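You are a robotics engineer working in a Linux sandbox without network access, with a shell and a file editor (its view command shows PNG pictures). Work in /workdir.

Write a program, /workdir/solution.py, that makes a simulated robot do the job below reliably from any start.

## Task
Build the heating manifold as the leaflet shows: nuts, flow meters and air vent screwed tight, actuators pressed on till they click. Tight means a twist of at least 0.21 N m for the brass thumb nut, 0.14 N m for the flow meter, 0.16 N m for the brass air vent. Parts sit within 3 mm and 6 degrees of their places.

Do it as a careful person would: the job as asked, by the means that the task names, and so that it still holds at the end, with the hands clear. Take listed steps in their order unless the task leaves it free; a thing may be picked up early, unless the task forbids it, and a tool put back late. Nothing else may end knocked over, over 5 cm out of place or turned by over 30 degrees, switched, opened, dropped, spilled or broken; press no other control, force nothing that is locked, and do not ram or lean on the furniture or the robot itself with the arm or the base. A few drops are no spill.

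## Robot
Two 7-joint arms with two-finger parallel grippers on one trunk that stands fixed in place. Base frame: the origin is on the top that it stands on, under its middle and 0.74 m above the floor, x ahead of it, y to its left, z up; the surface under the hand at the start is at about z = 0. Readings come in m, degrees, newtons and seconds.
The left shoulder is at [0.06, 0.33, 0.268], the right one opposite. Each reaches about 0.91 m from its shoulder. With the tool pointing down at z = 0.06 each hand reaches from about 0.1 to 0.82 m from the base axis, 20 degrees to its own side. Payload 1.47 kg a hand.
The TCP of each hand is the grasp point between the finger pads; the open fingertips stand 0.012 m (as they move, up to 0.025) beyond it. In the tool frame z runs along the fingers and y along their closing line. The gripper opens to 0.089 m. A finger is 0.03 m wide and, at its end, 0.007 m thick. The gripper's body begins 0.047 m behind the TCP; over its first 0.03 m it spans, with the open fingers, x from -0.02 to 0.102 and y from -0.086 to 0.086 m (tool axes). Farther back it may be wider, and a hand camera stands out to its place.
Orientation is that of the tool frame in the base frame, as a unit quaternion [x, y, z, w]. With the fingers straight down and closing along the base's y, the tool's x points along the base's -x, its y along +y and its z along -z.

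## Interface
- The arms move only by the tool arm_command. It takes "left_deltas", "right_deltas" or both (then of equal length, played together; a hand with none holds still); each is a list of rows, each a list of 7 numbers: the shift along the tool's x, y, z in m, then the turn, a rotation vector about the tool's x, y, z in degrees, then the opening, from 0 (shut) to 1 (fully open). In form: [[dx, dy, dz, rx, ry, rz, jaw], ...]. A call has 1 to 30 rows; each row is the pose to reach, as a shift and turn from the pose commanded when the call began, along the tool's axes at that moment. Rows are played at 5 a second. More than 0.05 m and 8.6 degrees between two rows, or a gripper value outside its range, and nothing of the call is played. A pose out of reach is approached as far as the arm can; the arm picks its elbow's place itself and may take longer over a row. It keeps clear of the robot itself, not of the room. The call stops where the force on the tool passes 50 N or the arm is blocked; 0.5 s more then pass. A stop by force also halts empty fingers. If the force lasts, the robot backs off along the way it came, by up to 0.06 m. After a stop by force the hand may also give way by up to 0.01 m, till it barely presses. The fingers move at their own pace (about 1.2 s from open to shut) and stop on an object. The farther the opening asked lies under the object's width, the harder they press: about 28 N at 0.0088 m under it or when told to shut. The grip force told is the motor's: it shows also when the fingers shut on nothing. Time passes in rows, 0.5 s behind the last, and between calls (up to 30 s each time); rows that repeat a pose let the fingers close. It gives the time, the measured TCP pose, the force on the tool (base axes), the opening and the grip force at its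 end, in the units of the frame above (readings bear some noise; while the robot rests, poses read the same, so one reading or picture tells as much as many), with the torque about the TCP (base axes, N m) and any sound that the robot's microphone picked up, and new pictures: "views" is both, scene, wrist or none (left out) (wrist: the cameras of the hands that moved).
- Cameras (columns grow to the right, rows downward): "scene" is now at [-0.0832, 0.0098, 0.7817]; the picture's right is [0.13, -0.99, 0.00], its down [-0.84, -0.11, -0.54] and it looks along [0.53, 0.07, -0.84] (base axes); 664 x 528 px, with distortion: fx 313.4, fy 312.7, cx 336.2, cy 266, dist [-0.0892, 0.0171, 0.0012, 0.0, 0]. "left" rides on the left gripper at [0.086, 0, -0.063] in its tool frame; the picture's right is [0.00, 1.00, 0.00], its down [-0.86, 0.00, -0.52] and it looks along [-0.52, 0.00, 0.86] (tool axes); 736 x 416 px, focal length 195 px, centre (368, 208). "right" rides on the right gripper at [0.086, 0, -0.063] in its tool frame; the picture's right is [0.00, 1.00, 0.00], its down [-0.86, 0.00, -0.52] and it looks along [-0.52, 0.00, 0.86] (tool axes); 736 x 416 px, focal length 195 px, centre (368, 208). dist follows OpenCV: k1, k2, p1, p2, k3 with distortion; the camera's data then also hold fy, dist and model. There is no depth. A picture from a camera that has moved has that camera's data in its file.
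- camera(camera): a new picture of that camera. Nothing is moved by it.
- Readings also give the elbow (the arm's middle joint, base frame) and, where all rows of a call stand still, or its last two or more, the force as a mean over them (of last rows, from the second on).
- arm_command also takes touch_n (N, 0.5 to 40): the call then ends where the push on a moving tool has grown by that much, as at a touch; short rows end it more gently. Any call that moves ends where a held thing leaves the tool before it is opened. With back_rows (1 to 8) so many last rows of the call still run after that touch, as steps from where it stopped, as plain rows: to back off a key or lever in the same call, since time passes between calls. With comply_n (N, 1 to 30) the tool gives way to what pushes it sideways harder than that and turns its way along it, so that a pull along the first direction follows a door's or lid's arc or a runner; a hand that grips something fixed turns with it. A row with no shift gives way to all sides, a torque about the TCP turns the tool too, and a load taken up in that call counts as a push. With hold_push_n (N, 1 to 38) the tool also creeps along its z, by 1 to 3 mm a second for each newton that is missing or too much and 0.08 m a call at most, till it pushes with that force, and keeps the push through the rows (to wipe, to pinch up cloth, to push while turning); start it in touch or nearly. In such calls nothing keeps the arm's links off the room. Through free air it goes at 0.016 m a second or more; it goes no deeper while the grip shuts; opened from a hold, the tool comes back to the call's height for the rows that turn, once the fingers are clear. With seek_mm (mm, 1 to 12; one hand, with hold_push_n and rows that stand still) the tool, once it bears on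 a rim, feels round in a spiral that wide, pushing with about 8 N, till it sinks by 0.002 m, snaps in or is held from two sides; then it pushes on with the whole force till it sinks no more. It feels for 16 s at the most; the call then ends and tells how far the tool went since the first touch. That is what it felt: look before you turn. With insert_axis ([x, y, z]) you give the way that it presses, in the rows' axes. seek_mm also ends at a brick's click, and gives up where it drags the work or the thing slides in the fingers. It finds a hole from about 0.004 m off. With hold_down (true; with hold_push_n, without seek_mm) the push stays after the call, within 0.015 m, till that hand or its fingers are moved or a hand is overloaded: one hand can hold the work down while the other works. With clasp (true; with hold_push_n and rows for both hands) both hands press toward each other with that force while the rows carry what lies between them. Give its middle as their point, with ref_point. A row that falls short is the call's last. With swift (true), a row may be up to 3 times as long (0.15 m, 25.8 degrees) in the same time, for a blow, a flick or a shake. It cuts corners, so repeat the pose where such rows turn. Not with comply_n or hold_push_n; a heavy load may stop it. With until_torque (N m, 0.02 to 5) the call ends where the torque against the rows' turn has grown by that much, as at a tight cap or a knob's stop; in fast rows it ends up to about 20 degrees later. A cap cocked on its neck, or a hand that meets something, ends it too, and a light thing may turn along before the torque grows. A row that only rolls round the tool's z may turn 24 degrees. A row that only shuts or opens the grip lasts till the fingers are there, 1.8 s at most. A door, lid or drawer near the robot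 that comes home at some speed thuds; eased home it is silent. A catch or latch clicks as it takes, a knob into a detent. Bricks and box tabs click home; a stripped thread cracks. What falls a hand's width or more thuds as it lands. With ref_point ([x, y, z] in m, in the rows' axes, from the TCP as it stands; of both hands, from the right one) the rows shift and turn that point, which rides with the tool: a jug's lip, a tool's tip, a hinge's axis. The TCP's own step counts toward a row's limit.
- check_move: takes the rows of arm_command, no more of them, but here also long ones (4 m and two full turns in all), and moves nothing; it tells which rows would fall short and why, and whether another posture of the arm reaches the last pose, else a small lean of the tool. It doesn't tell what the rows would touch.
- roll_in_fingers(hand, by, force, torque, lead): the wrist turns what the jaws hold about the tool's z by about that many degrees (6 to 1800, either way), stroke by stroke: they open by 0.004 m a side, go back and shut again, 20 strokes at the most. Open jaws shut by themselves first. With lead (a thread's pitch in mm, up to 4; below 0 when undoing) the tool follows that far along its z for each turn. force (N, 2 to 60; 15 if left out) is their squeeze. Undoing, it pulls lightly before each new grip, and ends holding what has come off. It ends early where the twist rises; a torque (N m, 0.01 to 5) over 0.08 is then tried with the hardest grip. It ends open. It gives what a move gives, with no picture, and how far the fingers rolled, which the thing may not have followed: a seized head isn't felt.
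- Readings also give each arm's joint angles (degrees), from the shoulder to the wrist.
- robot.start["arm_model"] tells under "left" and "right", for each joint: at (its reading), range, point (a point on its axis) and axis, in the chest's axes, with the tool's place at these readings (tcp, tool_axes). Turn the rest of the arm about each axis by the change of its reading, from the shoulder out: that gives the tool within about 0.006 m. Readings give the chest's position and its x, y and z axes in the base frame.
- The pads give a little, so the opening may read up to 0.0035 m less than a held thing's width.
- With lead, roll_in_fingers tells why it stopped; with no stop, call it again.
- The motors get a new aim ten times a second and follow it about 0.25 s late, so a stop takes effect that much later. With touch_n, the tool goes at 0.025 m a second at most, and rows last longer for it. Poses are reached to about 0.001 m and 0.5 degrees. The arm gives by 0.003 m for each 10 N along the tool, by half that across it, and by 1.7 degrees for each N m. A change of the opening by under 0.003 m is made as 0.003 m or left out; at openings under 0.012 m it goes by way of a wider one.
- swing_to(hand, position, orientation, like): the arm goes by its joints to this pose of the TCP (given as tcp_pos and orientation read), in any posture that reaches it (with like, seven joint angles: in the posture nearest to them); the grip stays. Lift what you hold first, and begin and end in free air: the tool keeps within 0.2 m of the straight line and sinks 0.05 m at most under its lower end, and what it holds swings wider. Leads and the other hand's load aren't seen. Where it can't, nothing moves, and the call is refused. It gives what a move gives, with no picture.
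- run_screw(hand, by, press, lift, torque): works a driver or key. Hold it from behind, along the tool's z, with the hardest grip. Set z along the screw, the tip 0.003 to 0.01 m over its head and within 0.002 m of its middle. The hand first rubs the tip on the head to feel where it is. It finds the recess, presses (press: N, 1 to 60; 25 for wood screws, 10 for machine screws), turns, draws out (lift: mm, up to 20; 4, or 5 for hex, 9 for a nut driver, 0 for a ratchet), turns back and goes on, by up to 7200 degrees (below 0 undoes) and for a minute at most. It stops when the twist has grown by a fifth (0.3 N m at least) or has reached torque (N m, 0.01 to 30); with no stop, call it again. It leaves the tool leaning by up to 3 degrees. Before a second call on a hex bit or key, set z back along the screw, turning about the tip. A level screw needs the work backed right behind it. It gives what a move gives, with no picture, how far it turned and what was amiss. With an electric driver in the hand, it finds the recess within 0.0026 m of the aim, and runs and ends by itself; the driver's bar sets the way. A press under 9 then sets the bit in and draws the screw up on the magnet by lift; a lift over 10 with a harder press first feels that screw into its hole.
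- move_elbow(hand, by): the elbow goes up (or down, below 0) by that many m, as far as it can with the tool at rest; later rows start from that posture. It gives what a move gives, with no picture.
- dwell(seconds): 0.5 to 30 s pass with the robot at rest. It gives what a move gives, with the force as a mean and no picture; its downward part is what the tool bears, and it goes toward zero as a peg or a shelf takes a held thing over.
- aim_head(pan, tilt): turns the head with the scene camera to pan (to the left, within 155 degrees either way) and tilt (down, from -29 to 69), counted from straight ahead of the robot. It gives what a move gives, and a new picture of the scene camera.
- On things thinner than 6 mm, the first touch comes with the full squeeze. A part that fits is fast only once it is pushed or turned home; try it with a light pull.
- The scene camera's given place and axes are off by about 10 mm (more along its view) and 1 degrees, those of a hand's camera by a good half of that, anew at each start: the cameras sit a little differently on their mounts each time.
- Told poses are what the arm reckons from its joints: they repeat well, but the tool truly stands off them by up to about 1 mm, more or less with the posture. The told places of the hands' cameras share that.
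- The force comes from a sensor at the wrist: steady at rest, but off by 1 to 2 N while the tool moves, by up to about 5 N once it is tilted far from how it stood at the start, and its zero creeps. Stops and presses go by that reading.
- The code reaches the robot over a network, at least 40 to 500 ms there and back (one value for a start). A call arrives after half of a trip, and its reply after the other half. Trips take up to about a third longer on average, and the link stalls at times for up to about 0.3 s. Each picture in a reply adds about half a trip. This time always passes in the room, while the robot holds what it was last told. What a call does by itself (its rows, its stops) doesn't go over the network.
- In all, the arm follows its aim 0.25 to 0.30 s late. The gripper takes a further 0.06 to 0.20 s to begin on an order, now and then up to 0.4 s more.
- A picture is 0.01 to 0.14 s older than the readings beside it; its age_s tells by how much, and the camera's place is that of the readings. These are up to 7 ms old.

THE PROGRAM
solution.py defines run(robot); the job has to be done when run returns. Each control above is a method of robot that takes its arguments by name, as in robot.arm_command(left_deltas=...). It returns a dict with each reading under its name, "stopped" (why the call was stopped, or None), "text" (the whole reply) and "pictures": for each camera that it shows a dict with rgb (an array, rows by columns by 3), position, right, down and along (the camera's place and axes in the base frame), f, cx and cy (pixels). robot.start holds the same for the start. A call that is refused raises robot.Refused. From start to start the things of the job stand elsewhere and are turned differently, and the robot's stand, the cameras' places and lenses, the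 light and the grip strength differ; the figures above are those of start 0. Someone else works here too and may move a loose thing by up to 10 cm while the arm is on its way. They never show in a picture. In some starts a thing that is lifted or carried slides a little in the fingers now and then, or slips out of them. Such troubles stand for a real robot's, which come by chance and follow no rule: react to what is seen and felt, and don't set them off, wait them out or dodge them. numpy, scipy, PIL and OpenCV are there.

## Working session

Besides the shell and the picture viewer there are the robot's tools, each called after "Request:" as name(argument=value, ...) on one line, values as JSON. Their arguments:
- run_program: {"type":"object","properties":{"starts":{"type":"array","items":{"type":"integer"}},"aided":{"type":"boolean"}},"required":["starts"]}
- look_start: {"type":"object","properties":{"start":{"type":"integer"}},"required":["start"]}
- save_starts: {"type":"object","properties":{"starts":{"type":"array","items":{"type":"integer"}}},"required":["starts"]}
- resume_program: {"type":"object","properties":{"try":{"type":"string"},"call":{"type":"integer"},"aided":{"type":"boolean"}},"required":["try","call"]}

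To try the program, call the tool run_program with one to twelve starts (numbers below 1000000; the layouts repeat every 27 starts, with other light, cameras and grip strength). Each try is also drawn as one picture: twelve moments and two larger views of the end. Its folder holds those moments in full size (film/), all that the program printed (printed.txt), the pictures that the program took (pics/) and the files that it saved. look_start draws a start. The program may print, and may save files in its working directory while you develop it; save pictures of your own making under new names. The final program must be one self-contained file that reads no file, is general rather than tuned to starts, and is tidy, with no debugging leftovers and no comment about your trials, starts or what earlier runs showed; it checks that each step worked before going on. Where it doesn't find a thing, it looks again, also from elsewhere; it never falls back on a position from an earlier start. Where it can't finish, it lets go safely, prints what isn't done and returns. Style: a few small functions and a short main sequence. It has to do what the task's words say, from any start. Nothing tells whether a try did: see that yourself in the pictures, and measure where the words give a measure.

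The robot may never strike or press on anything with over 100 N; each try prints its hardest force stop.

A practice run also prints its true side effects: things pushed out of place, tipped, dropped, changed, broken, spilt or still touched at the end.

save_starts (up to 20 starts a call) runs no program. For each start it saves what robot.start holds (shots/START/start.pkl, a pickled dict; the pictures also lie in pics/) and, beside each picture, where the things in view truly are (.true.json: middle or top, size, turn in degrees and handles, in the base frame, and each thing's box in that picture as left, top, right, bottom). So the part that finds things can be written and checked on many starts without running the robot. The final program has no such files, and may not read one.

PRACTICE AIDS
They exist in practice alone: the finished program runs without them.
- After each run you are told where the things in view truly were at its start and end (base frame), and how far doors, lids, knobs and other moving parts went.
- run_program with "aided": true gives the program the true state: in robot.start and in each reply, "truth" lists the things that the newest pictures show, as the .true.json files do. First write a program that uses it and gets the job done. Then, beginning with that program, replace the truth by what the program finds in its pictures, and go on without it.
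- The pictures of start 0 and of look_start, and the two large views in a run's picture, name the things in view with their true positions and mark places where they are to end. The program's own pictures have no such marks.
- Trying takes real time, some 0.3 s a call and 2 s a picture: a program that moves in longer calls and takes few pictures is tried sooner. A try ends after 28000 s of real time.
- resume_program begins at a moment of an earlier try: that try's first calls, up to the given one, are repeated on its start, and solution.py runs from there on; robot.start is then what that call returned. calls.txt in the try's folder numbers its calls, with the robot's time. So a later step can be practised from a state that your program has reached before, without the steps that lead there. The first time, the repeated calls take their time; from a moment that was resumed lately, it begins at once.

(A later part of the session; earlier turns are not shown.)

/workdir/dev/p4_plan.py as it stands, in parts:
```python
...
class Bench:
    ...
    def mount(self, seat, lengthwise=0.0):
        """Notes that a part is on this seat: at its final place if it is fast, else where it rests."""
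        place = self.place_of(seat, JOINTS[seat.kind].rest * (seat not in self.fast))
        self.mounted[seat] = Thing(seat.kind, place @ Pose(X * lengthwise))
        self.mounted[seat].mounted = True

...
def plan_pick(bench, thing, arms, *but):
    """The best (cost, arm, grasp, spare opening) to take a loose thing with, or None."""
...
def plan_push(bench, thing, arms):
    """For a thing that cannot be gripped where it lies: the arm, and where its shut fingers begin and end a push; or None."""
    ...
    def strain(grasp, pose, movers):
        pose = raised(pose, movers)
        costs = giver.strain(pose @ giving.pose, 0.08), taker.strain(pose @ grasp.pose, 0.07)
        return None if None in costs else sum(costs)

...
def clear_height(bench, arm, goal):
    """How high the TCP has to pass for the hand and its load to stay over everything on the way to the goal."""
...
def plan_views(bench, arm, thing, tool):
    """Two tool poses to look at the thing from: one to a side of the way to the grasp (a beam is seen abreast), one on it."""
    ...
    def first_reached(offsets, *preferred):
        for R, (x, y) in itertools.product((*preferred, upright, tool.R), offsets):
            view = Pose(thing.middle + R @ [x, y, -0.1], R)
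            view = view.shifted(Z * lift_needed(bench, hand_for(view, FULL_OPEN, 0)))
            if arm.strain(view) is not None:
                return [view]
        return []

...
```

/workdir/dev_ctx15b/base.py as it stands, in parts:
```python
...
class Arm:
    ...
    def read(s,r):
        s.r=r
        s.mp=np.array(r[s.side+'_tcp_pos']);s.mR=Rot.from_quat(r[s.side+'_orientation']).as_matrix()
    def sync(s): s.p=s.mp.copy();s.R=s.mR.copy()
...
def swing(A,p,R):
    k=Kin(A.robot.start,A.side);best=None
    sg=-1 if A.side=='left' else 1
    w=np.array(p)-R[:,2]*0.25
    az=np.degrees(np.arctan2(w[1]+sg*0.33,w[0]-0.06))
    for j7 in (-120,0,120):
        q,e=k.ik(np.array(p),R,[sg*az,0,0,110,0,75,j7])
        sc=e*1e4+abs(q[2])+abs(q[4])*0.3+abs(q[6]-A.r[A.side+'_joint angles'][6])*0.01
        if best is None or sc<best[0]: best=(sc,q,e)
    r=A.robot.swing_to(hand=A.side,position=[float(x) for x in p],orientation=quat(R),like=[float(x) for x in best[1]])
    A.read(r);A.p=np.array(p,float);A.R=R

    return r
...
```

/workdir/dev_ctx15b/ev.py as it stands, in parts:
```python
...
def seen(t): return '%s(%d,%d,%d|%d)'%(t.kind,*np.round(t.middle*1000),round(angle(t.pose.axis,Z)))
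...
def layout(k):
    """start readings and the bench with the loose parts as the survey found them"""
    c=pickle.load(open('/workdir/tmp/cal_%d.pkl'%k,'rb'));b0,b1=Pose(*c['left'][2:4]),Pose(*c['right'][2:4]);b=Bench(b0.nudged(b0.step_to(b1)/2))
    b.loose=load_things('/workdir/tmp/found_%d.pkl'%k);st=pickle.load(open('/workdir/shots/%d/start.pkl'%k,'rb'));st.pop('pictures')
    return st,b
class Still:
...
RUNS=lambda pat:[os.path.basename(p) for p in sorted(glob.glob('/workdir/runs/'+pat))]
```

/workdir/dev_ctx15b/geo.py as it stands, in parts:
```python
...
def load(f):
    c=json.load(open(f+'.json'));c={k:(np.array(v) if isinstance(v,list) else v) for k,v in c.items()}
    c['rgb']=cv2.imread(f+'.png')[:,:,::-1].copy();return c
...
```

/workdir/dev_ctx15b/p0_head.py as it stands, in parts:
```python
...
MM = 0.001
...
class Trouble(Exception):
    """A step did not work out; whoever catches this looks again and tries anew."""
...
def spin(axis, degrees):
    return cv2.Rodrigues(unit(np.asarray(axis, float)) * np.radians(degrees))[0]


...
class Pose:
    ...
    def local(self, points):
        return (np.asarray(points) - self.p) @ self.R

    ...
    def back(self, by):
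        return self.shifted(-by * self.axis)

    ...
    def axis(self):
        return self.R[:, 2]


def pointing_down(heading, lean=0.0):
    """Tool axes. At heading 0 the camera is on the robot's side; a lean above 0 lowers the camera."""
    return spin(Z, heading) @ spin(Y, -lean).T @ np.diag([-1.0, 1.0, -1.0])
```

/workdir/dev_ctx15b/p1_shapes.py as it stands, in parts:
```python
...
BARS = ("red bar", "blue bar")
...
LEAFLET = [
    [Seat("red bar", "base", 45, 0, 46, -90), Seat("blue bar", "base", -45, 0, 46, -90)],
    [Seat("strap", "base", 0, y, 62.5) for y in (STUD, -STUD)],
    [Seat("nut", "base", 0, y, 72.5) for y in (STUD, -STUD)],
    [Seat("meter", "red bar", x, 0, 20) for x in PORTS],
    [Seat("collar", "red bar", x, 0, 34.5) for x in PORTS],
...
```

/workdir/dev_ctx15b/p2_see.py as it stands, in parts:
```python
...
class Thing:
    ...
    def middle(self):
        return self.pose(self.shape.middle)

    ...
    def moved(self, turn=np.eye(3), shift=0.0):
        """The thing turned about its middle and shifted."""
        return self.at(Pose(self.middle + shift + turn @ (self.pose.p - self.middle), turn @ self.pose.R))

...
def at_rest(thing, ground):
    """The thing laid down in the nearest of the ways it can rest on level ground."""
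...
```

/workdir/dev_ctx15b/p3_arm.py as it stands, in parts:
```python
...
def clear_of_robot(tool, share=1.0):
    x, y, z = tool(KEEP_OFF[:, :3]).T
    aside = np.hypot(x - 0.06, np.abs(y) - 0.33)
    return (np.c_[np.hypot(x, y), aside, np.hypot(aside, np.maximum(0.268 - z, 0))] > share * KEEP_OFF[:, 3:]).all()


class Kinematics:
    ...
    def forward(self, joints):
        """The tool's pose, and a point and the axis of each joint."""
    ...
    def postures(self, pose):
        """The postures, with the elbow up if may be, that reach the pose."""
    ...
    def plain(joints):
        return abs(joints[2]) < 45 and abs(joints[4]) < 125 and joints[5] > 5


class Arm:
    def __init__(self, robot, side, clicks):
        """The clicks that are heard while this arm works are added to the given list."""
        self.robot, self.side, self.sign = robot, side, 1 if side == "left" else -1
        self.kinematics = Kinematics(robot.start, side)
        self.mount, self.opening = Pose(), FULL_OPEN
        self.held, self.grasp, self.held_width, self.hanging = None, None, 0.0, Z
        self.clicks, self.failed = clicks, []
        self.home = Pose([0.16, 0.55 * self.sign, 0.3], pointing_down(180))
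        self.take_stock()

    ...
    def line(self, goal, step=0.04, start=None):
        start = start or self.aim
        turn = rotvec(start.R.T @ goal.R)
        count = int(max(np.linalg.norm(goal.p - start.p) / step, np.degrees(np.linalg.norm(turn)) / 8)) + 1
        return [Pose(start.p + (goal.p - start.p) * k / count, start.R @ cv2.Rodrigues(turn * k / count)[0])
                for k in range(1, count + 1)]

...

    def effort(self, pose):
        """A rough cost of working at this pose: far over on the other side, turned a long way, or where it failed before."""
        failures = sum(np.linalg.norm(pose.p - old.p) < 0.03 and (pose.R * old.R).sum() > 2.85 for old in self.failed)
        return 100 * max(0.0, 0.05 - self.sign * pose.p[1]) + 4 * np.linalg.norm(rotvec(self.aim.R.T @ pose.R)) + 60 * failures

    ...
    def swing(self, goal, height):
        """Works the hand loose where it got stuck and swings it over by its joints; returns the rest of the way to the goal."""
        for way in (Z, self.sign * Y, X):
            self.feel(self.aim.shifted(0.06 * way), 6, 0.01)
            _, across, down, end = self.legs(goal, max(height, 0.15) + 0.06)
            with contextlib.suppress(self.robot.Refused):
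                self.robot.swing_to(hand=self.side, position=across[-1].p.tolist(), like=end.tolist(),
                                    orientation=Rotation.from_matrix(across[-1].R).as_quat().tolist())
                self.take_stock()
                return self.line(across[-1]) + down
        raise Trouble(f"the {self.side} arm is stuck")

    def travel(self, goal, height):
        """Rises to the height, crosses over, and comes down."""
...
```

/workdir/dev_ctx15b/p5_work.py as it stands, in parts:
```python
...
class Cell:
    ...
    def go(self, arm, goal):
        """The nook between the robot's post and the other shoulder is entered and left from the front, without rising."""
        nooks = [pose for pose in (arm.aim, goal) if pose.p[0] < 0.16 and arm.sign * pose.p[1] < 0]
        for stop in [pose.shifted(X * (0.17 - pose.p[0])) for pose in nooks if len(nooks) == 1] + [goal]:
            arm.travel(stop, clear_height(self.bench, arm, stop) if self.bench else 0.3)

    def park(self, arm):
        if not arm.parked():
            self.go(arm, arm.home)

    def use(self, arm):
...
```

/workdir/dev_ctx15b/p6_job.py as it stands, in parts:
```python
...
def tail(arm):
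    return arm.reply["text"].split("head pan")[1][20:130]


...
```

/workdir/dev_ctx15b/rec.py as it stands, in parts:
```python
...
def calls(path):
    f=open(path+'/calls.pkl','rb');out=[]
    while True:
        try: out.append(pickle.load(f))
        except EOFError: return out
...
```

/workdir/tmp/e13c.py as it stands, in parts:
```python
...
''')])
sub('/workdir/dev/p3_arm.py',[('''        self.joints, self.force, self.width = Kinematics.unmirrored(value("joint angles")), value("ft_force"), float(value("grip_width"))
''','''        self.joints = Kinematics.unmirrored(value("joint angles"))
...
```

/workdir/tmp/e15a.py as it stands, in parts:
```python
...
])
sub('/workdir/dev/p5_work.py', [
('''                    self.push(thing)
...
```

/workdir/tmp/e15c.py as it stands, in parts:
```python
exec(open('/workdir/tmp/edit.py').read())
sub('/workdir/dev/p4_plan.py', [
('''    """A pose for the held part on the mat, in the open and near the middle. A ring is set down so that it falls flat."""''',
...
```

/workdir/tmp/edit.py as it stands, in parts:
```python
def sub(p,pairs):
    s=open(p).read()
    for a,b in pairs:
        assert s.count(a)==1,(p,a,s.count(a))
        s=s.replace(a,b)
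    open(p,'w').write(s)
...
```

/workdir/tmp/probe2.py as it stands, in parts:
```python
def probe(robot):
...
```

View /workdir/tmp/a.png

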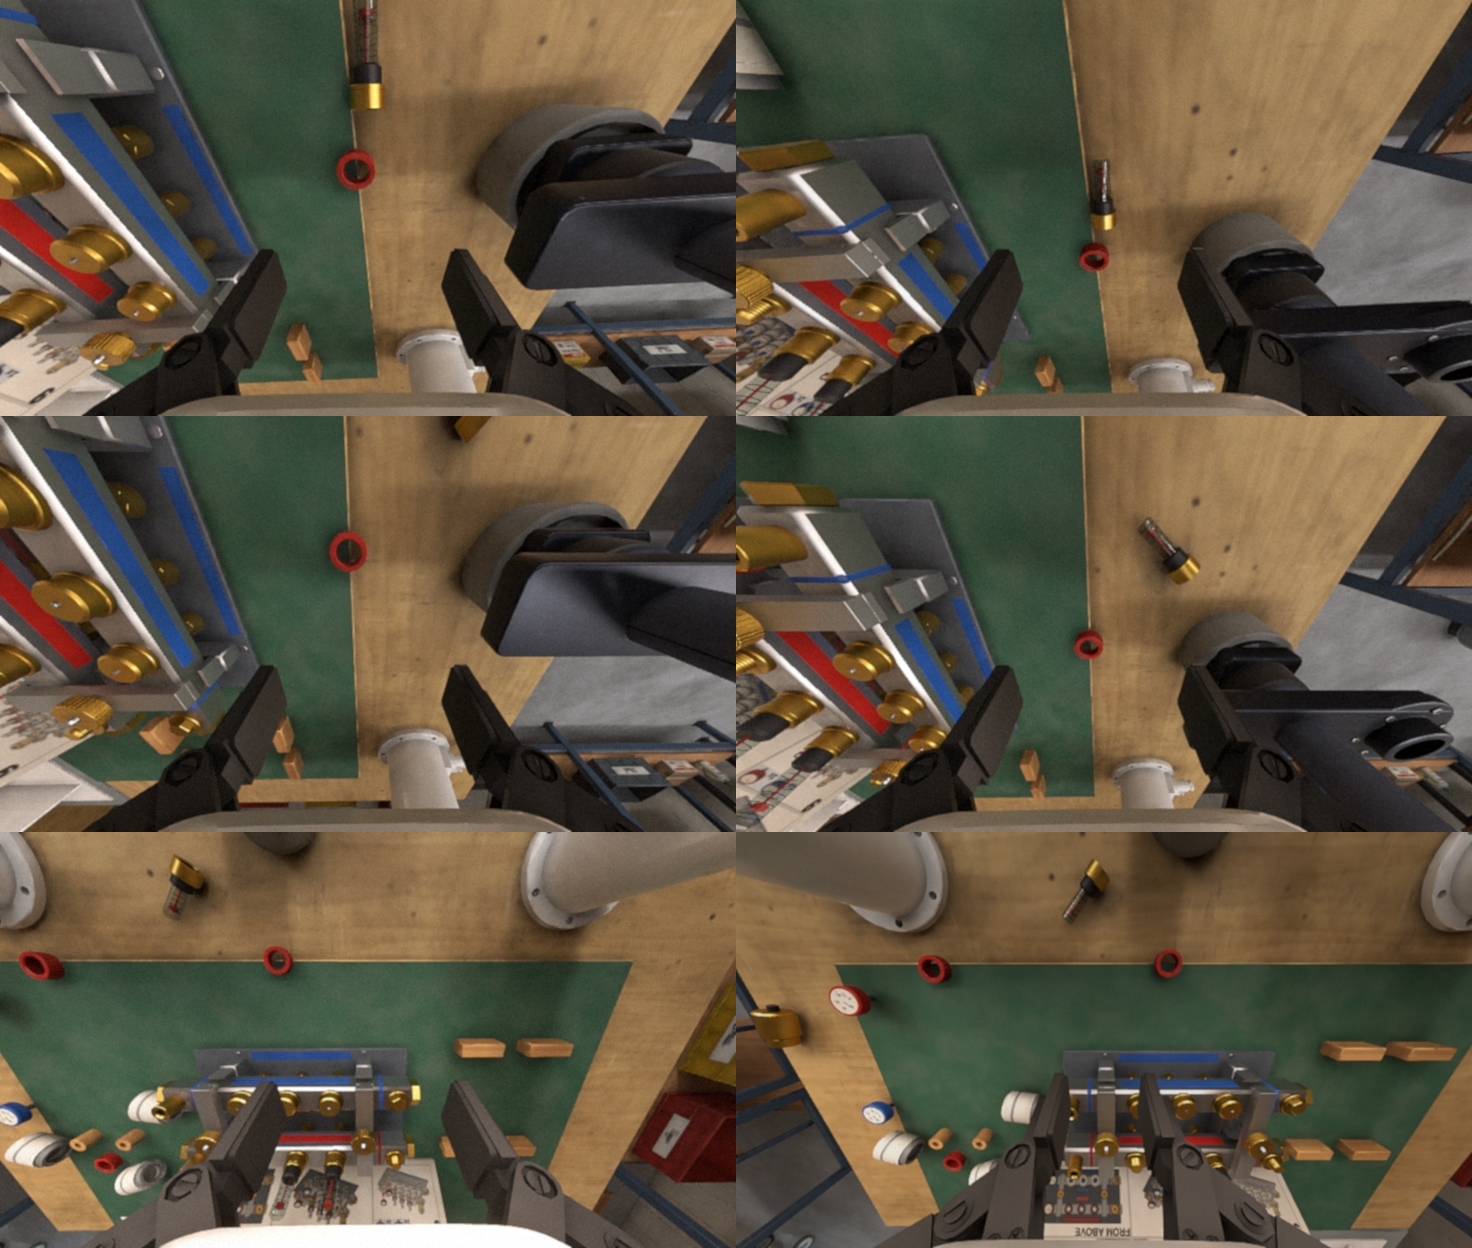

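```bash
cd /workdir && export OMP_NUM_THREADS=1 OPENBLAS_NUM_THREADS=1 && cat > tmp/nook1.py <<'E'
exec(open('/workdir/dev/ev.py').read())
def state(k=24):
    st,b=layout(k)
    b.loose=[t for t in b.loose if t.kind not in(*BARS,'strap','nut','meter')]
    for s in LEAFLET[0]+LEAFLET[1]+LEAFLET[2]+LEAFLET[3][:2]: b.fast.add(s);b.mount(s)
    return st,b
def lying(b,kind,x,y,yaw):
    t=Thing(kind,Pose([0,0,0.05],spin(Z,yaw)@spin(Y,90)));t=t.moved(shift=np.array([x,y,.03])-t.middle);return at_rest(t,b.ground)
def show(p): return '%s z%s x%s'%((p.p*1000).round(),p.axis.round(2),p.R[:,0].round(2))
if __name__=='__main__':
    st,b=state();arms=[Arm(Still(st),s,[]) for s in('left','right')]
    arms[0].aim=Pose([.146,-.062,.127],pointing_down(90));arms[1].aim=arms[1].home
    for yaw in(-50,-40,-30):
        t=lying(b,'meter',.089,-.115,yaw);b.loose.append(t);print(seen(t))
        for sel in(arms[:1],arms[1:]):
            p=plan_pick(b,t,sel)
            if p:
                c,arm,g,_=p;tool=t.pose@g.pose;print(' ',arm.side,round(c),show(tool))
                for v in plan_views(b,arm,t,tool): print('     view',show(v),[q.round() for q in arm.kinematics.postures(v)])
            else: print(' ',sel[0].side,'none')
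            pp=plan_push(b,t,sel);print('   push',pp and (show(pp[1]),(pp[2].p*1000).round()))
        b.loose.remove(t)
E
python3 tmp/nook1.py; ls runs/022_start4 runs/022_start21; grep -rn "probe" tmp/*.py -l
```

```text
meter(89,-115,11|97)
  left 114 [ 69. -91.  30.] z[-0.  0. -1.] x[ 0.64 -0.77 -0.  ]
     view [  -4. -128.  111.] z[ 0.  0. -1.] x[ 0.64 -0.77  0.  ] [array([ 99.,   8.,  -1., 128.,   0.,  44.,  48.])]
     view [  89. -115.  111.] z[ 0.  0. -1.] x[ 0.64 -0.77  0.  ] [array([ 87.,   5.,  -0., 132.,   0.,  43.,  36.])]
   push ('[  56. -130.   27.] z[ 0.  0. -1.] x[ 0.5  -0.87  0.  ]', array([ 111., -105.,   27.]))
  right 101 [ 69. -91.  30.] z[-0.  0. -1.] x[ 0.64 -0.77 -0.  ]
     view [  -4. -128.  111.] z[ 0.  0. -1.] x[ 0.64 -0.77  0.  ] [array([101., -49.,   9., 175.,   9.,  53., 152.])]
     view [  89. -115.  111.] z[ 0.  0. -1.] x[ 0.64 -0.77  0.  ] [array([ 77., -47.,   7., 175.,   6.,  52., 128.])]
   push ('[  70. -130.   30.] z[-0.17 -0.3  -0.94] x[ 0.47  0.81 -0.34]', array([113., -88.,  30.]))
meter(89,-115,11|97)
  left 115 [ 65. -95.  30.] z[-0.  0. -1.] x[ 0.77 -0.64 -0.  ]
     view [102. -22. 111.] z[ 0.  0. -1.] x[ 0.77 -0.64  0.  ] [array([ 80., -11.,   4., 150.,   1.,  41.,  42.])]
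     view [  89. -115.  111.] z[ 0.  0. -1.] x[ 0.77 -0.64  0.  ] [array([ 87.,   5.,  -0., 132.,   0.,  43.,  46.])]
   push ('[  52. -131.   27.] z[ 0.  0. -1.] x[ 0.5  -0.87  0.  ]', array([ 107., -107.,   27.]))
  right 128 [ 69. -91.  33.] z[-0.16 -0.2  -0.97] x[ 0.79 -0.62 -0.  ]
     view [ 99. -21. 111.] z[ 0.  0. -1.] x[ 0.79 -0.62  0.  ] [array([ 80., -20.,   3., 158.,   2.,  42., 120.])]
     view [  89. -115.  111.] z[ 0.  0. -1.] x[ 0.79 -0.62  0.  ] [array([ 78., -47.,   5., 175.,   5.,  52., 117.])]
   push ('[  80. -137.   32.] z[-0.57  0.   -0.82] x[ 0.82 -0.   -0.57]', array([123., -96.,  32.]))
meter(89,-115,11|97)
  left 116 [  62. -100.   30.] z[-0.  0. -1.] x[ 0.87 -0.5  -0.  ]
     view [ 132. -140.  111.] z[ 0.  0. -1.] x[ 0.87 -0.5   0.  ] [array([ 83.,  10.,  -2., 125.,   0.,  45.,  51.])]
     view [  89. -115.  111.] z[ 0.  0. -1.] x[ 0.87 -0.5   0.  ] [array([ 87.,   5.,  -1., 132.,   0.,  43.,  56.])]
   push ('[  49. -133.   27.] z[ 0.  0. -1.] x[ 0.5  -0.87  0.  ]', array([ 104., -109.,   27.]))
  right 127 [ 65. -95.  33.] z[-0.12 -0.22 -0.97] x[ 0.88 -0.47 -0.  ]
     view [113. -71. 111.] z[ 0.  0. -1.] x[ 0.88 -0.47  0.  ] [array([ 75., -32.,   4., 167.,   3.,  45., 105.])]
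     view [  89. -115.  111.] z[ 0.  0. -1.] x[ 0.88 -0.47  0.  ] [array([ 79., -47.,   5., 175.,   4.,  52., 107.])]
   push ('[  77. -140.   32.] z[-0.57  0.   -0.82] x[ 0.82 -0.   -0.57]', array([120., -98.,  32.]))
runs/022_start21:
calls.pkl
calls.txt
film.png
notes.txt
printed.txt
probe.pkl
records.pkl
solution.py
src.py

runs/022_start4:
calls.pkl
calls.txt
film.png
notes.txt
printed.txt
probe.pkl
records.pkl
solution.py
src.py
tmp/keep.py
tmp/probe.py
tmp/probe2.py
```

```bash
cd /workdir && cat tmp/probe.py; echo ------; cat tmp/probe2.py; echo -----; cat tmp/keep.py; cat dev/rec.py; python3 - <<'E'
import pickle,collections,re
for r in('022_start4','022_start21'):
    d=pickle.load(open('/workdir/runs/%s/probe.pkl'%r,'rb'));print(type(d),len(d));print(str(d[0])[:700])
E
```

```text
def probe(robot):
    import pickle
    cell = Cell(robot); restore(cell, [])
    rng = np.random.default_rng(int(abs(robot.start["pictures"]["scene"]["position"][0]) * 1e6) % 99991)
    out = []
    for arm in cell.arms:
        cell.use(arm)
        for own in (1, -1, 0):
            stage = Pose([0.36, 0.12 * arm.sign * own, 0.16], pointing_down(0))
            arm.travel(stage, 0.25)
            centre = np.array([0.06, 0.33 * arm.sign * own, 0]) * abs(own)
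            for k in range(230 if own else 90):
                phi = rng.uniform(-110, 110)
                p = centre + spin(Z, phi) @ X * (rng.uniform(0.09, 0.24) if own else rng.uniform(0.07, 0.18)) + Z * 0.03
                tilt, way = rng.uniform(0, 48), phi + rng.normal() * 50
                R = spin(spin(Z, way) @ Y, tilt) @ pointing_down(rng.uniform(-180, 180))
                goal = Pose(p, R)
                rows = [[*s[:3].tolist(), *np.degrees(s[3:]).tolist(), 0.55] for s in (arm.aim.step_to(q) for q in (goal.back(0.06), goal))]
                try:
                    r = robot.check_move(**{arm.side + "_deltas": rows})
                except robot.Refused as e:
                    r = {"text": "refused " + str(e)}
                out.append((arm.side, own, p, R, arm.joints, {k: v for k, v in r.items() if k != "pictures"}))
            pickle.dump(out, open("probe.pkl", "wb"))
------


def probe(robot):
    cell = Cell(robot)
    left, right = cell.arms
    right.travel(right.home, 0.3)
    R = Rotation.from_quat([-0.658, 0.746, 0.068, 0.078]).as_matrix()
    left.travel(Pose([0.3, -0.055, 0.18], R), 0.3)
    left.move(Pose([0.12, -0.055, 0.115], R))
    def check(poses):
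        rows = [[*s[:3].tolist(), *np.degrees(s[3:]).tolist(), 1.0] for s in (left.aim.step_to(p) for p in poses)]
        return robot.check_move(left_deltas=rows)
    left.move(Pose([0.036, -0.089, 0.10], R))
    note(left.joints)
    r = check([Pose([0.036, -0.089, z], R) for z in np.arange(0.12, 0.3, 0.02)])
    note(list(r), r["text"])
    for x in (0.06, 0.09, 0.12, 0.15, 0.2):
        r = check([Pose([x, -0.089, 0.1], R)] + [Pose([x, -0.089, z], R) for z in np.arange(0.12, 0.32, 0.02)])
        note(x, r["text"][:400])
    note(left.play(left.line(Pose([0.036, -0.089, 0.24], R))), left.pose.p / MM, left.joints, left.reply["text"][-300:])
    for way in (X, Y, -Y, -Z, Z):
        note(way, check([left.aim.shifted(0.03 * way)])["text"][:300])
    note(left.play(left.line(left.aim.shifted(0.1 * X))), left.pose.p / MM, left.joints)
-----
exec(open('/workdir/dev/ev.py').read())
from rec import calls
rows=[]
for run in('022_start4','022_start21'):
    st=calls('runs/'+run)[0][2];K={s:Kinematics(st,s) for s in('left','right')}
    for side,own,p,R,j,r in pickle.load(open('runs/%s/probe.pkl'%run,'rb')):
        g=Pose(p,R);t=r['text'];ok='every row' in t or 'another posture' in t
        qs=K[side].postures(g);why=t.split('(row')[1][4:30] if '(row' in t else ''
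        rows.append(dict(side=side,own=own,p=p,R=R,ok=ok,direct='every row' in t,q=qs[0] if qs else None,pts=K[side].forward(qs[0])[1] if qs else None,clear=clear_of_robot(g),why=why,within=K[side].within_reach(g)))
    print(np.round(K['left'].limits).tolist(),np.round(K['left'].points,3).tolist())
pickle.dump(rows,open('tmp/keep.pkl','wb'))
for own in(1,-1,0):
    C=collections.Counter((r['q'] is not None,r['clear'],r['ok']) for r in rows if r['own']==own)
    print(own,'(ik,clear,ok)',sorted(C.items()))
print(collections.Counter((r['q'] is not None,r['within']) for r in rows))
import pickle,time,os,numpy as np,cv2
LIMIT=4500
class Rec:
    """development proxy: logs every call; pictures go to files of their own"""
    def __init__(s,robot):
        s._r=robot;s.start=robot.start;s.Refused=robot.Refused;s.n=0;s.time=0;s.truth=[];s.index=-1;s.f=open('calls.pkl','wb');s._dump(('start',{},robot.start));s.t0=time.time()
    def _dump(s,x):
        s.index+=1;name,kw,r=x;pics={}
        for cam,p in (r.get('pictures') or {}).items():
            f='img_%04d_%s.png'%(s.index,cam);cv2.imwrite(f,p['rgb'][...,::-1]);pics[cam]=dict(p,rgb=f)
        pickle.dump((name,kw,dict(r,pictures=pics)),s.f);s.f.flush()
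    def __getattr__(s,name):
        fn=getattr(s._r,name)
        def call(**kw):
            if time.time()-s.t0>LIMIT: raise RuntimeError('real time limit')
            try: r=fn(**kw)
            except s.Refused as e:
                s._dump((name,kw,{'refused':str(e)}));raise
            s.n+=1;s.last=r;s.truth=([t for t in r['truth']]+[t for t in s.truth if not any(u['name']==t['name'] and np.linalg.norm(np.subtract(u['centre'],t['centre']))<0.035 for u in r['truth'])])[:60] if name=='camera' and r.get('truth') else s.truth;s.time=r.get('time',s.time);s._dump((name,kw,r));return r
        return call
def calls(path):
    f=open(path+'/calls.pkl','rb');out=[]
    while True:
        try: out.append(pickle.load(f))
        except EOFError: return out
def picture(path,reply):
    (cam,p),=reply['pictures'].items()
    return dict(p,side=cam,rgb=cv2.imread(path+'/'+p['rgb'])[...,::-1].copy() if isinstance(p['rgb'],str) else p['rgb'])
<class 'list'> 1100
('left', 1, array([0.22583316, 0.29435748, 0.03      ]), array([[-0.91257679,  0.40846186,  0.01903984],
       [ 0.40883233,  0.9123042 ,  0.0236045 ],
       [-0.00772858,  0.02932502, -0.99954005]]), array([  19.6,  -15.3,   15. ,  144.2,    5.1,   50.7, -149.1]), {'stopped': None, 'text': "left hand would fall short: row 1, 2 (row 1: the arm would meet the robot's body; short by 0.012 m and 1.0 degrees; no clear posture reaches the last pose from here; it does with the tool turned by [-5.0, 14.0, 0.0] degrees about the base axes)", 'left hand would fall short': "row 1, 2 (row 1: the arm would meet the robot's body; short by 0.012 m and 1.0 degrees; no clear posture reaches the last pose 
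<class 'list'> 1100
('left', 1, array([0.18442385, 0.2167273 , 0.03      ]), array([[ 0.73362547, -0.64668369, -0.20879146],
       [-0.51237553, -0.72821634,  0.45516181],
       [-0.44639107, -0.22693866, -0.86558296]]), array([  27.5,  -15. ,    7.3,  144.4,    2.4,   50.5, -147. ]), {'stopped': None, 'text': 'every row is in reach', 'every row is in reach': ''})
```

```bash
cd /workdir && grep -h "STUCK" runs/0[23]*/notes.txt | cut -c1-330 | head -40
```

```text
[149 320s] STUCK right [155.7,205.2,129.4] [47.8,13.2,32.2,127.5,-25.1,23.2,33.5] for [396.8,-86.0,148.4]
[326 1050s] STUCK left [174.3,-148.5,154.1] [42.3,11.2,35.8,118.4,-8.3,53.0,-72.5] for [270.0,23.1,136.8]
[576 1710s] STUCK left [36.0,-89.6,171.1] [-49.3,-2.4,142.9,122.9,0.1,65.0,-5.3] for [270.0,18.4,140.1]
[626 1762s] STUCK left [36.1,-89.8,171.0] [-49.3,-2.4,142.9,122.9,0.1,65.0,-5.3] for [160.0,550.0,300.0]
[628 1764s] STUCK left [36.1,-89.8,171.0] [-49.3,-2.4,142.9,122.9,0.1,65.0,-5.3] for [160.0,550.0,300.0]
[200 471s] STUCK right [265.5,-194.6,137.2] [-99.7,-23.5,142.7,121.6,-3.9,101.2,-2.8] for [319.5,-187.0,127.0]
[834 2413s] STUCK left [270.0,99.9,180.2] [-143.1,6.4,137.4,169.8,83.5,87.4,15.0] for [160.0,550.0,300.0]
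[572 1655s] STUCK left [5.2,88.4,180.7] [120.8,-46.5,-17.0,161.2,-13.6,64.7,-105.6] for [383.7,-16.9,175.0]
[205 481s] STUCK left [207.8,-196.8,143.4] [74.4,19.5,-0.1,106.1,0.0,54.3,-103.7] for [407.1,137.0,151.0]
[588 1926s] STUCK left [201.6,-227.7,173.2] [35.5,20.5,42.7,109.8,-13.8,44.1,-12.5] for [160.0,550.0,300.0]
[346 1347s] STUCK left [174.5,-151.7,141.8] [44.4,12.8,32.6,118.3,-5.1,51.4,-73.8] for [270.0,23.7,136.7] it fell short
[226 530s] STUCK right [232.9,192.5,144.8] [40.3,23.4,33.0,105.0,-7.9,55.2,-85.1] for [196.7,199.6,113.8] it fell short
[239 546s] STUCK right [211.8,203.1,120.6] [67.9,22.7,2.4,106.0,14.2,52.0,-97.8] for [361.2,86.0,150.2] it fell short
[178 435s] STUCK left [36.5,-130.4,142.7] [81.4,4.7,11.7,126.4,-1.4,49.0,50.4] for [-3.4,-130.2,107.4] it fell short
[628 1982s] STUCK left [356.4,510.4,299.4] [-92.2,-34.4,23.7,181.1,-56.3,-69.4,42.8] for [270.0,68.0,189.6] it fell short
[349 838s] STUCK left [148.6,-23.2,96.9] [116.1,26.5,-21.7,116.4,-24.4,83.8,150.3] for [170.0,-23.7,70.2] it fell short
[354 844s] STUCK left [169.1,-23.8,79.8] [91.7,26.9,1.3,115.7,-32.5,85.1,154.9] for [160.0,550.0,300.0] it fell short
[632 1494s] STUCK right [263.3,150.0,181.3] [58.4,35.9,34.1,86.4,-50.6,99.9,110.6] for [180.7,151.0,59.1] it fell short
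[639 1513s] STUCK right [333.2,131.6,163.3] [50.7,24.9,32.1,109.6,-67.7,78.8,120.9] for [180.7,131.0,59.1] it fell short
[648 1531s] STUCK right [132.3,131.1,166.2] [95.5,15.5,7.9,117.8,-53.0,77.3,122.8] for [241.0,-90.0,190.5] it fell short
[563 1506s] STUCK right [238.0,155.8,190.3] [121.0,46.5,-52.6,82.4,-5.1,89.9,83.3] for [178.6,160.3,59.7] it fell short
[323 778s] STUCK left [256.1,-182.1,162.0] [96.1,21.1,-29.6,103.8,9.4,58.3,-73.0] for [242.5,-189.8,67.0] it fell short
```

```bash
cd /workdir; for r in runs/031_* runs/035_* runs/036_start51[0-3]; do echo $r $(tail -1 $r/notes.txt); done; for r in runs/037_*; do echo $r $(tail -1 $r/calls.txt) $(stat -c %y $r/solution.py | cut -c12-19) $(stat -c %y $r/printed.txt | cut -c12-19); done; grep -n "def hand_shape" -A22 dev/p1_shapes.py; cat tmp/inj3.py
```

```text
runs/031_start336 [820 2565s] end real 4261 cpu 335
runs/031_start337 [860 2526s] end real 4343 cpu 313
runs/031_start338 [773 2469s] end real 4309 cpu 329
runs/031_start339 [795 2229s] end real 3826 cpu 287
runs/031_start340 [787 2269s] end real 3946 cpu 299
runs/031_start341 [804 2457s] end real 4203 cpu 290
runs/031_start342 [988 2694s] end real 4714 cpu 330
runs/031_start343 [799 2332s] end real 4050 cpu 288
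runs/031_start344 [771 2524s] end real 4628 cpu 363
runs/031_start345 [796 2235s] end real 3858 cpu 310
runs/031_start346 [824 2376s] end real 4239 cpu 410
runs/031_start347 [803 2274s] end real 3901 cpu 283
runs/035_start506 [580 1661s] end real 1565 cpu 89
runs/036_start510 [386 1178s] end real 2480 cpu 204
runs/036_start511 [440 1346s] end real 2636 cpu 222
runs/036_start512 [585 1775s] end real 3203 cpu 242
runs/036_start513 [589 1769s] end real 3293 cpu 245
runs/037_start402 676 2206.7 s arm_command 01:26:01 02:11:05
runs/037_start403 847 2402.1 s arm_command 01:25:39 02:20:05
runs/037_start404 1481 3903.9 s arm_command 01:25:39 02:48:14
runs/037_start405 811 2554.1 s arm_command 01:26:03 02:23:51
runs/037_start406 849 2360.8 s arm_command 01:25:37 02:19:14
runs/037_start407 809 2276.9 s arm_command 01:26:00 02:19:28
runs/037_start408 914 2538.1 s arm_command 01:25:49 02:23:36
runs/037_start409 859 2386.8 s arm_command 01:25:50 02:20:53
runs/037_start410 866 2327.5 s arm_command 01:25:50 02:19:04
runs/037_start411 805 2342.5 s arm_command 01:25:49 02:20:17
runs/037_start412 812 2199.0 s arm_command 01:26:03 02:15:56
runs/037_start413 874 2416.8 s arm_command 01:25:38 02:20:53
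200:def hand_shape(width, opening):
201-    """The hand with its camera, and the room that its fingers sweep between the two openings."""
202-    tip, inner, outer = fingertip(width) / MM, width / 2 / MM, opening / 2 / MM
203-    pieces = [Block("white", (-34, 34), (-54, 54), (-100, -47)), Round("white", -240, -100, 45)]
204-    for s in (-1, 1):
205-        pieces += [Block("black", (-half, half), (s * inner, s * (outer + thick)), (tip - far, tip - near))
206-                   for half, thick, near, far in ((15, 7, 0, 14), (15, 12, 14, 42), (16, 22, 42, 56),
207-                                                  (12, 36, 56, 66), (12, 50, 66, 85))]
208-    return Shape(*pieces, Block("clear", (34, 102), (-30, 30), (-90, -47)), spacing=6)
209-
210-
211-def fixtures_shape():
212-    """What is fixed to the bench around the base: rests for the bars, pegs for the thermometers, and a label."""
213-    rests = [Block("wood", (x - 8, x + 8), (y - 28, y + 28), (-6, 20)) for x in (-88, 88) for y in (244, 334)]
214-    pegs = [Round("wood", -6, 20, 11, x=70, y=y) for y in (-292, -362)]
215-    return Shape(*rests, *pegs, Block("white", (265, 305), (-410, -245), (-7, -5)))
216-
217-
218-PORTS, WELL, VENT_PORT, STUD = (-50, 0, 50), 127, -127, 88
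219-MAT_TOP, PLATE_TOP = 0.009, 0.015
220-SHAPES = {
221-    "base": base_shape(),
222-    "stripes": Shape(*(piece for piece in base_shape().pieces if piece.look in ("red", "blue"))),

# practice only: lets a nut fall over the bars to exercise the recovery
import os, zlib
DICE = np.random.default_rng(zlib.crc32(os.getcwd().encode()))
PLAN, _slide = [], slide_on
def slide_on(cell, arm, seat):
    if seat.kind == "nut" and PLAN and PLAN.pop():
        wide = DICE.random() < 0.3
        spot = cell.bench.base.pose([DICE.uniform(-1, 1) * (0.07 if wide else 0.018), DICE.uniform(-0.06, 0.06), 0.17])
        cell.go(arm, plan_overhead(arm, spot))
        held, opening = arm.held, arm.opening
        note("INJECT", arm.pose.p / MM)
        arm.held, arm.opening = None, arm.width + 0.02
        arm.play([arm.aim])
        arm.held, arm.opening = held, opening
        arm.play([arm.aim])
        note("INJECT FAILED")
    return _slide(cell, arm, seat)
def nuts(robot):
    PLAN.extend([True] + [False] * int(DICE.integers(2)))
    del LEAFLET[3:]
    run(robot)
def short(robot):
    del LEAFLET[3:]
    run(robot)
```

```bash
cd /workdir && export OMP_NUM_THREADS=1 OPENBLAS_NUM_THREADS=1 && cat > tmp/nook2.py <<'E'
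exec(open('/workdir/dev/ev.py').read())
rows=pickle.load(open('tmp/keep.pkl','rb'))
st,_=layout(4);K={s:Kinematics(st,s) for s in('left','right')}
print(K['left'].points.round(3))
out=[]
for r in rows:
    g=Pose(r['p'],r['R']);k=K[r['side']];qs=[q for q in k.postures(g) if Kinematics.plain(q)]
    if not qs or not(clear_of_robot(g) and clear_of_robot(g.back(.06))): continue
    pts=k.forward(qs[0])[1];seg=np.linspace(pts[3],pts[5],20);d=np.hypot(seg[:,0],seg[:,1]).min()
    out.append((d,r['ok'],r['direct'],r['own'],r['side'],(g.p*1000).round(),(g([0,0,-.2])*1000).round(),r['why']))
print(len(out),sum(o[1] for o in out))
for o in sorted(out,key=lambda o:o[0])[:45]: print('%.3f'%o[0],*o[1:])
print('not ok:')
for o in out:
    if not o[1]: print('%.3f'%o[0],*o[1:])
for p,h in(([-.004,-.128,.111],130),([.0365,-.130,.143],130),([.036,-.089,.1],90),([.036,-.089,.171],90),([.069,-.091,.03],130),([.089,-.115,.111],130),([.005,.088,.18],0)):
    g=Pose(p,pointing_down(h));q=K['left'].postures(g)[0];pts=K['left'].forward(q)[1];seg=np.linspace(pts[3],pts[5],20);print(p,np.hypot(seg[:,0],seg[:,1]).min().round(3),q.round())
E
python3 tmp/nook2.py
```

```text
[[0.06  0.33  0.268]
 [0.06  0.33  0.268]
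 [0.073 0.325 0.561]
 [0.116 0.296 0.558]
 [0.397 0.1   0.478]
 [0.397 0.1   0.478]
 [0.459 0.057 0.381]]
707 705
0.002 True True 0 right [ 11. 115.  30.] [-28. 134. 225.] 
0.003 True True 0 right [-19. 115.  30.] [-19. 116. 230.] 
0.012 True True -1 right [132. 121.  30.] [-12. 127. 169.] 
0.012 True True -1 left [   2. -131.   30.] [ -13. -112.  229.] 
0.012 True False 0 left [ -44. -151.   30.] [ -49. -164.  230.] the arm would meet the oth
0.012 True False -1 right [ 13. 151.  30.] [-63. 109. 210.] the arm would meet the rob
0.013 True True -1 left [   0. -151.   30.] [  -0. -133.  229.] 
0.017 True False 0 right [-41. 140.  30.] [-56. 157. 229.] the arm would meet the oth
0.028 True False -1 left [  18. -136.   30.] [  14. -128.  230.] the arm would meet the oth
0.031 True True -1 left [ 112. -145.   30.] [  -1. -117.  192.] 
0.032 True True -1 left [  31. -134.   30.] [  12. -107.  227.] 
0.032 True False -1 left [  33. -151.   30.] [   6. -118.  225.] joint 7 at its end (1 is a
0.033 True True -1 left [  31. -137.   30.] [  24. -124.  229.] 
0.034 True True 0 right [ 16. 115.  30.] [ 32. 119. 229.] 
0.035 True True 0 right [-33. 166.  30.] [-90. 156. 221.] 
0.037 True False -1 right [ 33. 127.  30.] [ 32. 126. 230.] the arm would meet the oth
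0.038 False False -1 left [  32. -135.   30.] [  32. -135.  230.] the arm would meet the oth
0.040 True True -1 right [ 45. 168.  30.] [ 96.  86. 205.] 
0.041 True False -1 right [ 36. 130.  30.] [ 33. 130. 230.] the arm would meet the oth
0.041 True False 0 right [ 10. 140.  30.] [-91. 164. 201.] the arm would meet the oth
0.043 False False 0 left [ -43. -153.   30.] [-108. -212.  210.] the arm would meet the oth
0.043 True True -1 left [  37. -105.   30.] [  41. -105.  230.] 
0.050 True False 0 right [ 11. 119.  30.] [-100.  181.  185.] the arm would meet the oth
0.056 True True -1 left [  61. -154.   30.] [  96. -100.  219.] 
0.058 True False -1 right [ 24. 121.  30.] [-106.  150.  180.] the arm would meet the oth
0.061 True True -1 right [ 53. 181.  30.] [ 33. 124. 221.] 
0.065 True True -1 right [ 64. 142.  30.] [ 74. 129. 229.] 
0.070 True True -1 right [ 73. 167.  30.] [ 80. 129. 226.] 
0.070 True False -1 right [-19. 104.  30.] [-124.  108.  200.] the arm would meet the rob
0.071 True True -1 right [ 91. 139.  30.] [128.  73. 215.] 
0.073 True True -1 left [ 164. -216.   30.] [  47. -125.  164.] 
0.073 True True -1 left [  75. -112.   30.] [ 82. -96. 229.] 
0.075 True True -1 left [  85. -129.   30.] [ 89. -97. 227.] 
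0.076 True False -1 left [  84. -148.   30.] [ 67. -97. 223.] joint 7 at its end (1 is a
0.076 True True -1 right [ 49. 178.  30.] [128.  95. 194.] 
0.078 True True 0 right [79. 95. 30.] [ 86. 117. 229.] 
0.078 True True 0 left [  98. -140.   30.] [129. -82. 219.] 
0.080 True True -1 left [  80. -101.   30.] [ 91. -96. 230.] 
0.082 True False 0 left [ 79. -93.  30.] [  95. -123.  227.] the arm would meet the oth
0.083 True False -1 left [  46. -123.   30.] [141. -74. 199.] joint 7 at its end (1 is a
0.088 True True -1 left [ 131. -168.   30.] [ 136. -105.  220.] 
0.091 True True -1 right [125. 195.  30.] [132. 146. 224.] 
0.093 True True 0 right [ 14. 126.  30.] [129.  78. 186.] 
0.093 True False 0 right [86. 99. 30.] [111. 114. 228.] joint 2, 7 at its end (1 i
0.095 True True -1 left [  78. -156.   30.] [ 139. -117.  217.] 
not ok:
0.038 False False -1 left [  32. -135.   30.] [  32. -135.  230.] the arm would meet the oth
0.043 False False 0 left [ -43. -153.   30.] [-108. -212.  210.] the arm would meet the oth
[-0.004, -0.128, 0.111] 0.014 [ 99.   8.  -1. 128.   0.  44.  48.]
[0.0365, -0.13, 0.143] 0.043 [ 93.   4.  -0. 127.   0.  49.  43.]
[0.036, -0.089, 0.1] 0.041 [ 93.   2.   0. 138.  -0.  40.   3.]
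[0.036, -0.089, 0.171] 0.041 [ 93.  -5.   1. 133.   0.  53.   3.]
[0.069, -0.091, 0.03] 0.067 [ 90.  13.  -1. 139.   1.  28.  38.]
[0.089, -0.115, 0.111] 0.081 [ 87.   5.  -0. 132.   0.  43.  36.]
[0.005, 0.088, 0.18] 0.164 [102. -45.   1. 162.   1.  63. -78.]
```

```bash
cd /workdir && export OMP_NUM_THREADS=1 OPENBLAS_NUM_THREADS=1 && cat > tmp/nook3.py <<'E'
exec(open('/workdir/dev/ev.py').read())
import re
for run in RUNS('0[23]*'):
    f='runs/%s/notes.txt'%run
    if not os.path.exists(f) or 'STUCK' not in open(f).read() or int(run[:3])<24: continue
    try: cs=[c for c in rec.calls('runs/'+run) if 'refused' not in c[2]]
    except Exception as e: print(run,e);continue
    for l in open(f):
        if 'STUCK' in l:
            n=int(l[1:].split()[0]);r=cs[n][2];side=l.split('STUCK ')[1].split()[0];o='right' if side=='left' else 'left'
            print(run,n,side,np.round(r[side+'_tcp_pos'],3),'other tcp',np.round(r[o+'_tcp_pos'],2),'elbow',np.round(r[o+'_elbow'],2),np.round(r[o+'_joint angles']),'\n     ',r['text'].split('head pan')[1][20:260].replace('\n',' | '))
st,_=layout(4);k=Kinematics(st,'right')
for p in([.16,-.55,.3],[.16,-.62,.3],[.16,-.68,.3],[.1,-.7,.3],[.06,-.72,.3]):
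    for q in k.postures(Pose(p,pointing_down(180))): print(p,q.round(),k.forward(q)[1][2:4].round(3).tolist())
E
python3 tmp/nook3.py
```

```text
024_start146 149 right [0.156 0.205 0.129] other tcp [0.16 0.55 0.3 ] elbow [-0.17  0.31  0.45] [-12. -61. -31. 142. -27.  94. -31.] 
      
024_start155 326 left [ 0.174 -0.148  0.154] other tcp [ 0.16 -0.55  0.3 ] elbow [-0.15 -0.27  0.47] [-22. -57. -26. 142. -22.  91. -38.] 
      
025_start165 576 left [ 0.036 -0.09   0.171] other tcp [ 0.16 -0.55  0.3 ] elbow [-0.18 -0.33  0.44] [ -7. -64. -33. 141. -30.  97. -27.] 
      
025_start165 626 left [ 0.036 -0.09   0.171] other tcp [ 0.16 -0.55  0.3 ] elbow [-0.18 -0.33  0.44] [ -7. -64. -33. 141. -30.  97. -27.] 
      
025_start165 628 left [ 0.036 -0.09   0.171] other tcp [ 0.16 -0.55  0.3 ] elbow [-0.18 -0.33  0.44] [ -7. -64. -33. 141. -30.  97. -27.] 
      
025_start179 200 right [ 0.266 -0.195  0.137] other tcp [0.16 0.55 0.3 ] elbow [-0.14  0.25  0.48] [-27. -54. -24. 143. -19.  89. -41.] 
       | stops so far: 1, the hardest at 54 N | stopped in row 18 (right hand): the force on the tool passed its limit at 54 N (the readings are from after the stop); the commanded pose is now the measured one
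025_start179 834 left [0.27 0.1  0.18] other tcp [ 0.27 -0.02  0.18] elbow [ 0.07 -0.32  0.56] [  7.  -7.  13. 169. 109.  83. 108.] 
       | stops so far: 2, the hardest at 54 N | stopped in row 1 (left hand): the arm was blocked (arm near the robot's body); the commanded pose is now the measured one
025_start188 572 left [0.005 0.088 0.181] other tcp [ 0.16 -0.55  0.3 ] elbow [-0.2  -0.38  0.41] [  4. -70. -36. 140. -35. 103. -19.] 
      
027_start189 205 left [ 0.208 -0.197  0.143] other tcp [ 0.16 -0.55  0.3 ] elbow [-0.18 -0.32  0.44] [ -9. -63. -33. 142. -29.  96. -28.] 
      
027_start215 588 left [ 0.202 -0.228  0.173] other tcp [ 0.16 -0.55  0.3 ] elbow [-0.1  -0.22  0.49] [-39. -51. -17. 143. -13.  87. -49.] 
      
031_start344 346 left [ 0.174 -0.152  0.142] other tcp [ 0.16 -0.55  0.3 ] elbow [-0.15 -0.27  0.47] [-23. -56. -26. 142. -21.  91. -39.] 
      
032_start348 226 right [0.233 0.192 0.145] other tcp [0.16 0.55 0.3 ] elbow [-0.05  0.18  0.5 ] [-56. -49.  -6. 144.  -5.  85. -59.] 
      
032_start348 239 right [0.212 0.203 0.121] other tcp [0.16 0.55 0.3 ] elbow [-0.05  0.18  0.5 ] [-56. -49.  -6. 144.  -5.  85. -59.] 
      
032_start350 178 left [ 0.036 -0.13   0.143] other tcp [ 0.16 -0.55  0.3 ] elbow [-0.18 -0.3   0.45] [-13. -61. -31. 142. -27.  95. -31.] 
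      
032_start356 628 left [0.356 0.51  0.299] other tcp [ 0.27 -0.02  0.12] elbow [ 0.18 -0.48  0.5 ] [113. -41. -71. 171.  26.  -8. -80.] 
      
036_start511 349 left [ 0.149 -0.023  0.097] other tcp [ 0.16 -0.55  0.3 ] elbow [-0.16 -0.29  0.46] [-17. -59. -29. 142. -25.  93. -34.] 
      
036_start511 354 left [ 0.169 -0.024  0.08 ] other tcp [ 0.16 -0.55  0.3 ] elbow [-0.16 -0.29  0.46] [-17. -59. -29. 142. -25.  93. -34.] 
      
036_start516 632 right [0.263 0.15  0.181] other tcp [0.16 0.55 0.3 ] elbow [-0.16  0.29  0.46] [-17. -59. -29. 142. -25.  92. -34.] 
      
036_start516 639 right [0.333 0.132 0.163] other tcp [0.16 0.55 0.3 ] elbow [-0.16  0.29  0.46] [-17. -59. -29. 142. -24.  92. -34.] 
      
036_start516 648 right [0.132 0.131 0.166] other tcp [0.16 0.55 0.3 ] elbow [-0.16  0.29  0.46] [-17. -59. -29. 142. -24.  92. -34.] 
      
036_start517 563 right [0.238 0.156 0.19 ] other tcp [0.16 0.55 0.3 ] elbow [-0.19  0.47  0.34] [-157.   83.  142.  138.  -43.  117.   -4.] 
      
036_start519 323 left [ 0.256 -0.182  0.162] other tcp [ 0.16 -0.55  0.3 ] elbow [-0.04 -0.18  0.5 ] [-58. -49.  -5. 144.  -4.  84. -61.] 
      ]
[0.16, -0.55, 0.3] [-67. -48.   1. 144.   1.  84. -67.] [[-0.024, -0.129, 0.464], [-0.009, -0.161, 0.503]]
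[0.16, -0.62, 0.3] [-72. -34.   1. 136.   0.  78. -71.] [[0.009, -0.174, 0.511], [0.023, -0.215, 0.54]]
[0.16, -0.68, 0.3] [-74. -22.   0. 127.   0.  75. -74.] [[0.03, -0.223, 0.539], [0.043, -0.269, 0.559]]
[0.1, -0.7, 0.3] [-84. -21.   0. 126.   0.  75. -84.] [[0.049, -0.227, 0.542], [0.054, -0.276, 0.561]]
[0.06, -0.72, 0.3] [-90. -17.   0. 123.   0.  75. -90.] [[0.06, -0.243, 0.548], [0.06, -0.293, 0.563]]
```

```bash
cd /workdir && export OMP_NUM_THREADS=1 OPENBLAS_NUM_THREADS=1 && cat tmp/edit.py | head -20 && cat > tmp/e16a.py <<'E'
exec(open('/workdir/tmp/edit.py').read())
sub('/workdir/dev/p3_arm.py',[
("        self.clicks, self.failed = clicks, []\n","        self.clicks, self.failed, self.barred = clicks, [], []\n"),
('''    def effort(self, pose):
        """A rough cost of working at this pose: far over on the other side, turned a long way, or where it failed before."""
        failures = sum(np.linalg.norm(pose.p - old.p) < 0.03 and (pose.R * old.R).sum() > 2.85 for old in self.failed)
''','''    def barred_near(self, pose, within):
        """How often the arm could not get to a place this near to the pose."""
        return sum(np.linalg.norm(pose.p - place) < within for place in self.barred)

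    def effort(self, pose):
        """A rough cost of working at this pose: far over on the other side, turned a long way, or where it failed before."""
        failures = self.barred_near(pose, 0.15) + sum(np.linalg.norm(pose.local(old.p) * [1, 1, 0.4]) < 0.03
                                                      for old in self.failed if (pose.R * old.R).sum() > 2.85)
'''),
('''                return self.line(across[-1]) + down
        raise Trouble(f"the {self.side} arm is stuck")
''','''                return self.line(across[-1]) + down
        raise Trouble(f"the {self.side} arm is stuck")
'''),
])
sub('/workdir/dev/p5_work.py',[
('''            arm.travel(stop, clear_height(self.bench, arm, stop) if self.bench else 0.3)
''','''            try:
                arm.travel(stop, clear_height(self.bench, arm, stop) if self.bench else 0.3)
            except Trouble:
                arm.barred += [] if arm.held else [goal.p]
                raise
'''),
])
sub('/workdir/dev/p4_plan.py',[
('''            if arm.strain(view) is not None:
                return [view]
''','''            past_post = arm.sign * view.p[1] < 0 and view.p[0] < min(0.05, thing.middle[0] - MM)
            if not past_post and not arm.barred_near(view, 0.04) and arm.strain(view) is not None:
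                return [view]
'''),
])
E
python3 tmp/e16a.py && grep -n "barred" dev/*.py
```

```text
def sub(p,pairs):
    s=open(p).read()
    for a,b in pairs:
        assert s.count(a)==1,(p,a,s.count(a))
        s=s.replace(a,b)
    open(p,'w').write(s)
def between(p,a,b,new):
    s=open(p).read();i=s.index(a);j=s.index(b,i) if b else len(s)
    open(p,'w').write(s[:i]+new+s[j:])
dev/p3_arm.py:97:        self.clicks, self.failed, self.barred = clicks, [], []
dev/p3_arm.py:184:    def barred_near(self, pose, within):
dev/p3_arm.py:186:        return sum(np.linalg.norm(pose.p - place) < within for place in self.barred)
dev/p3_arm.py:190:        failures = self.barred_near(pose, 0.15) + sum(np.linalg.norm(pose.local(old.p) * [1, 1, 0.4]) < 0.03
dev/p4_plan.py:391:            if not past_post and not arm.barred_near(view, 0.04) and arm.strain(view) is not None:
dev/p5_work.py:39:                arm.barred += [] if arm.held else [goal.p]
```

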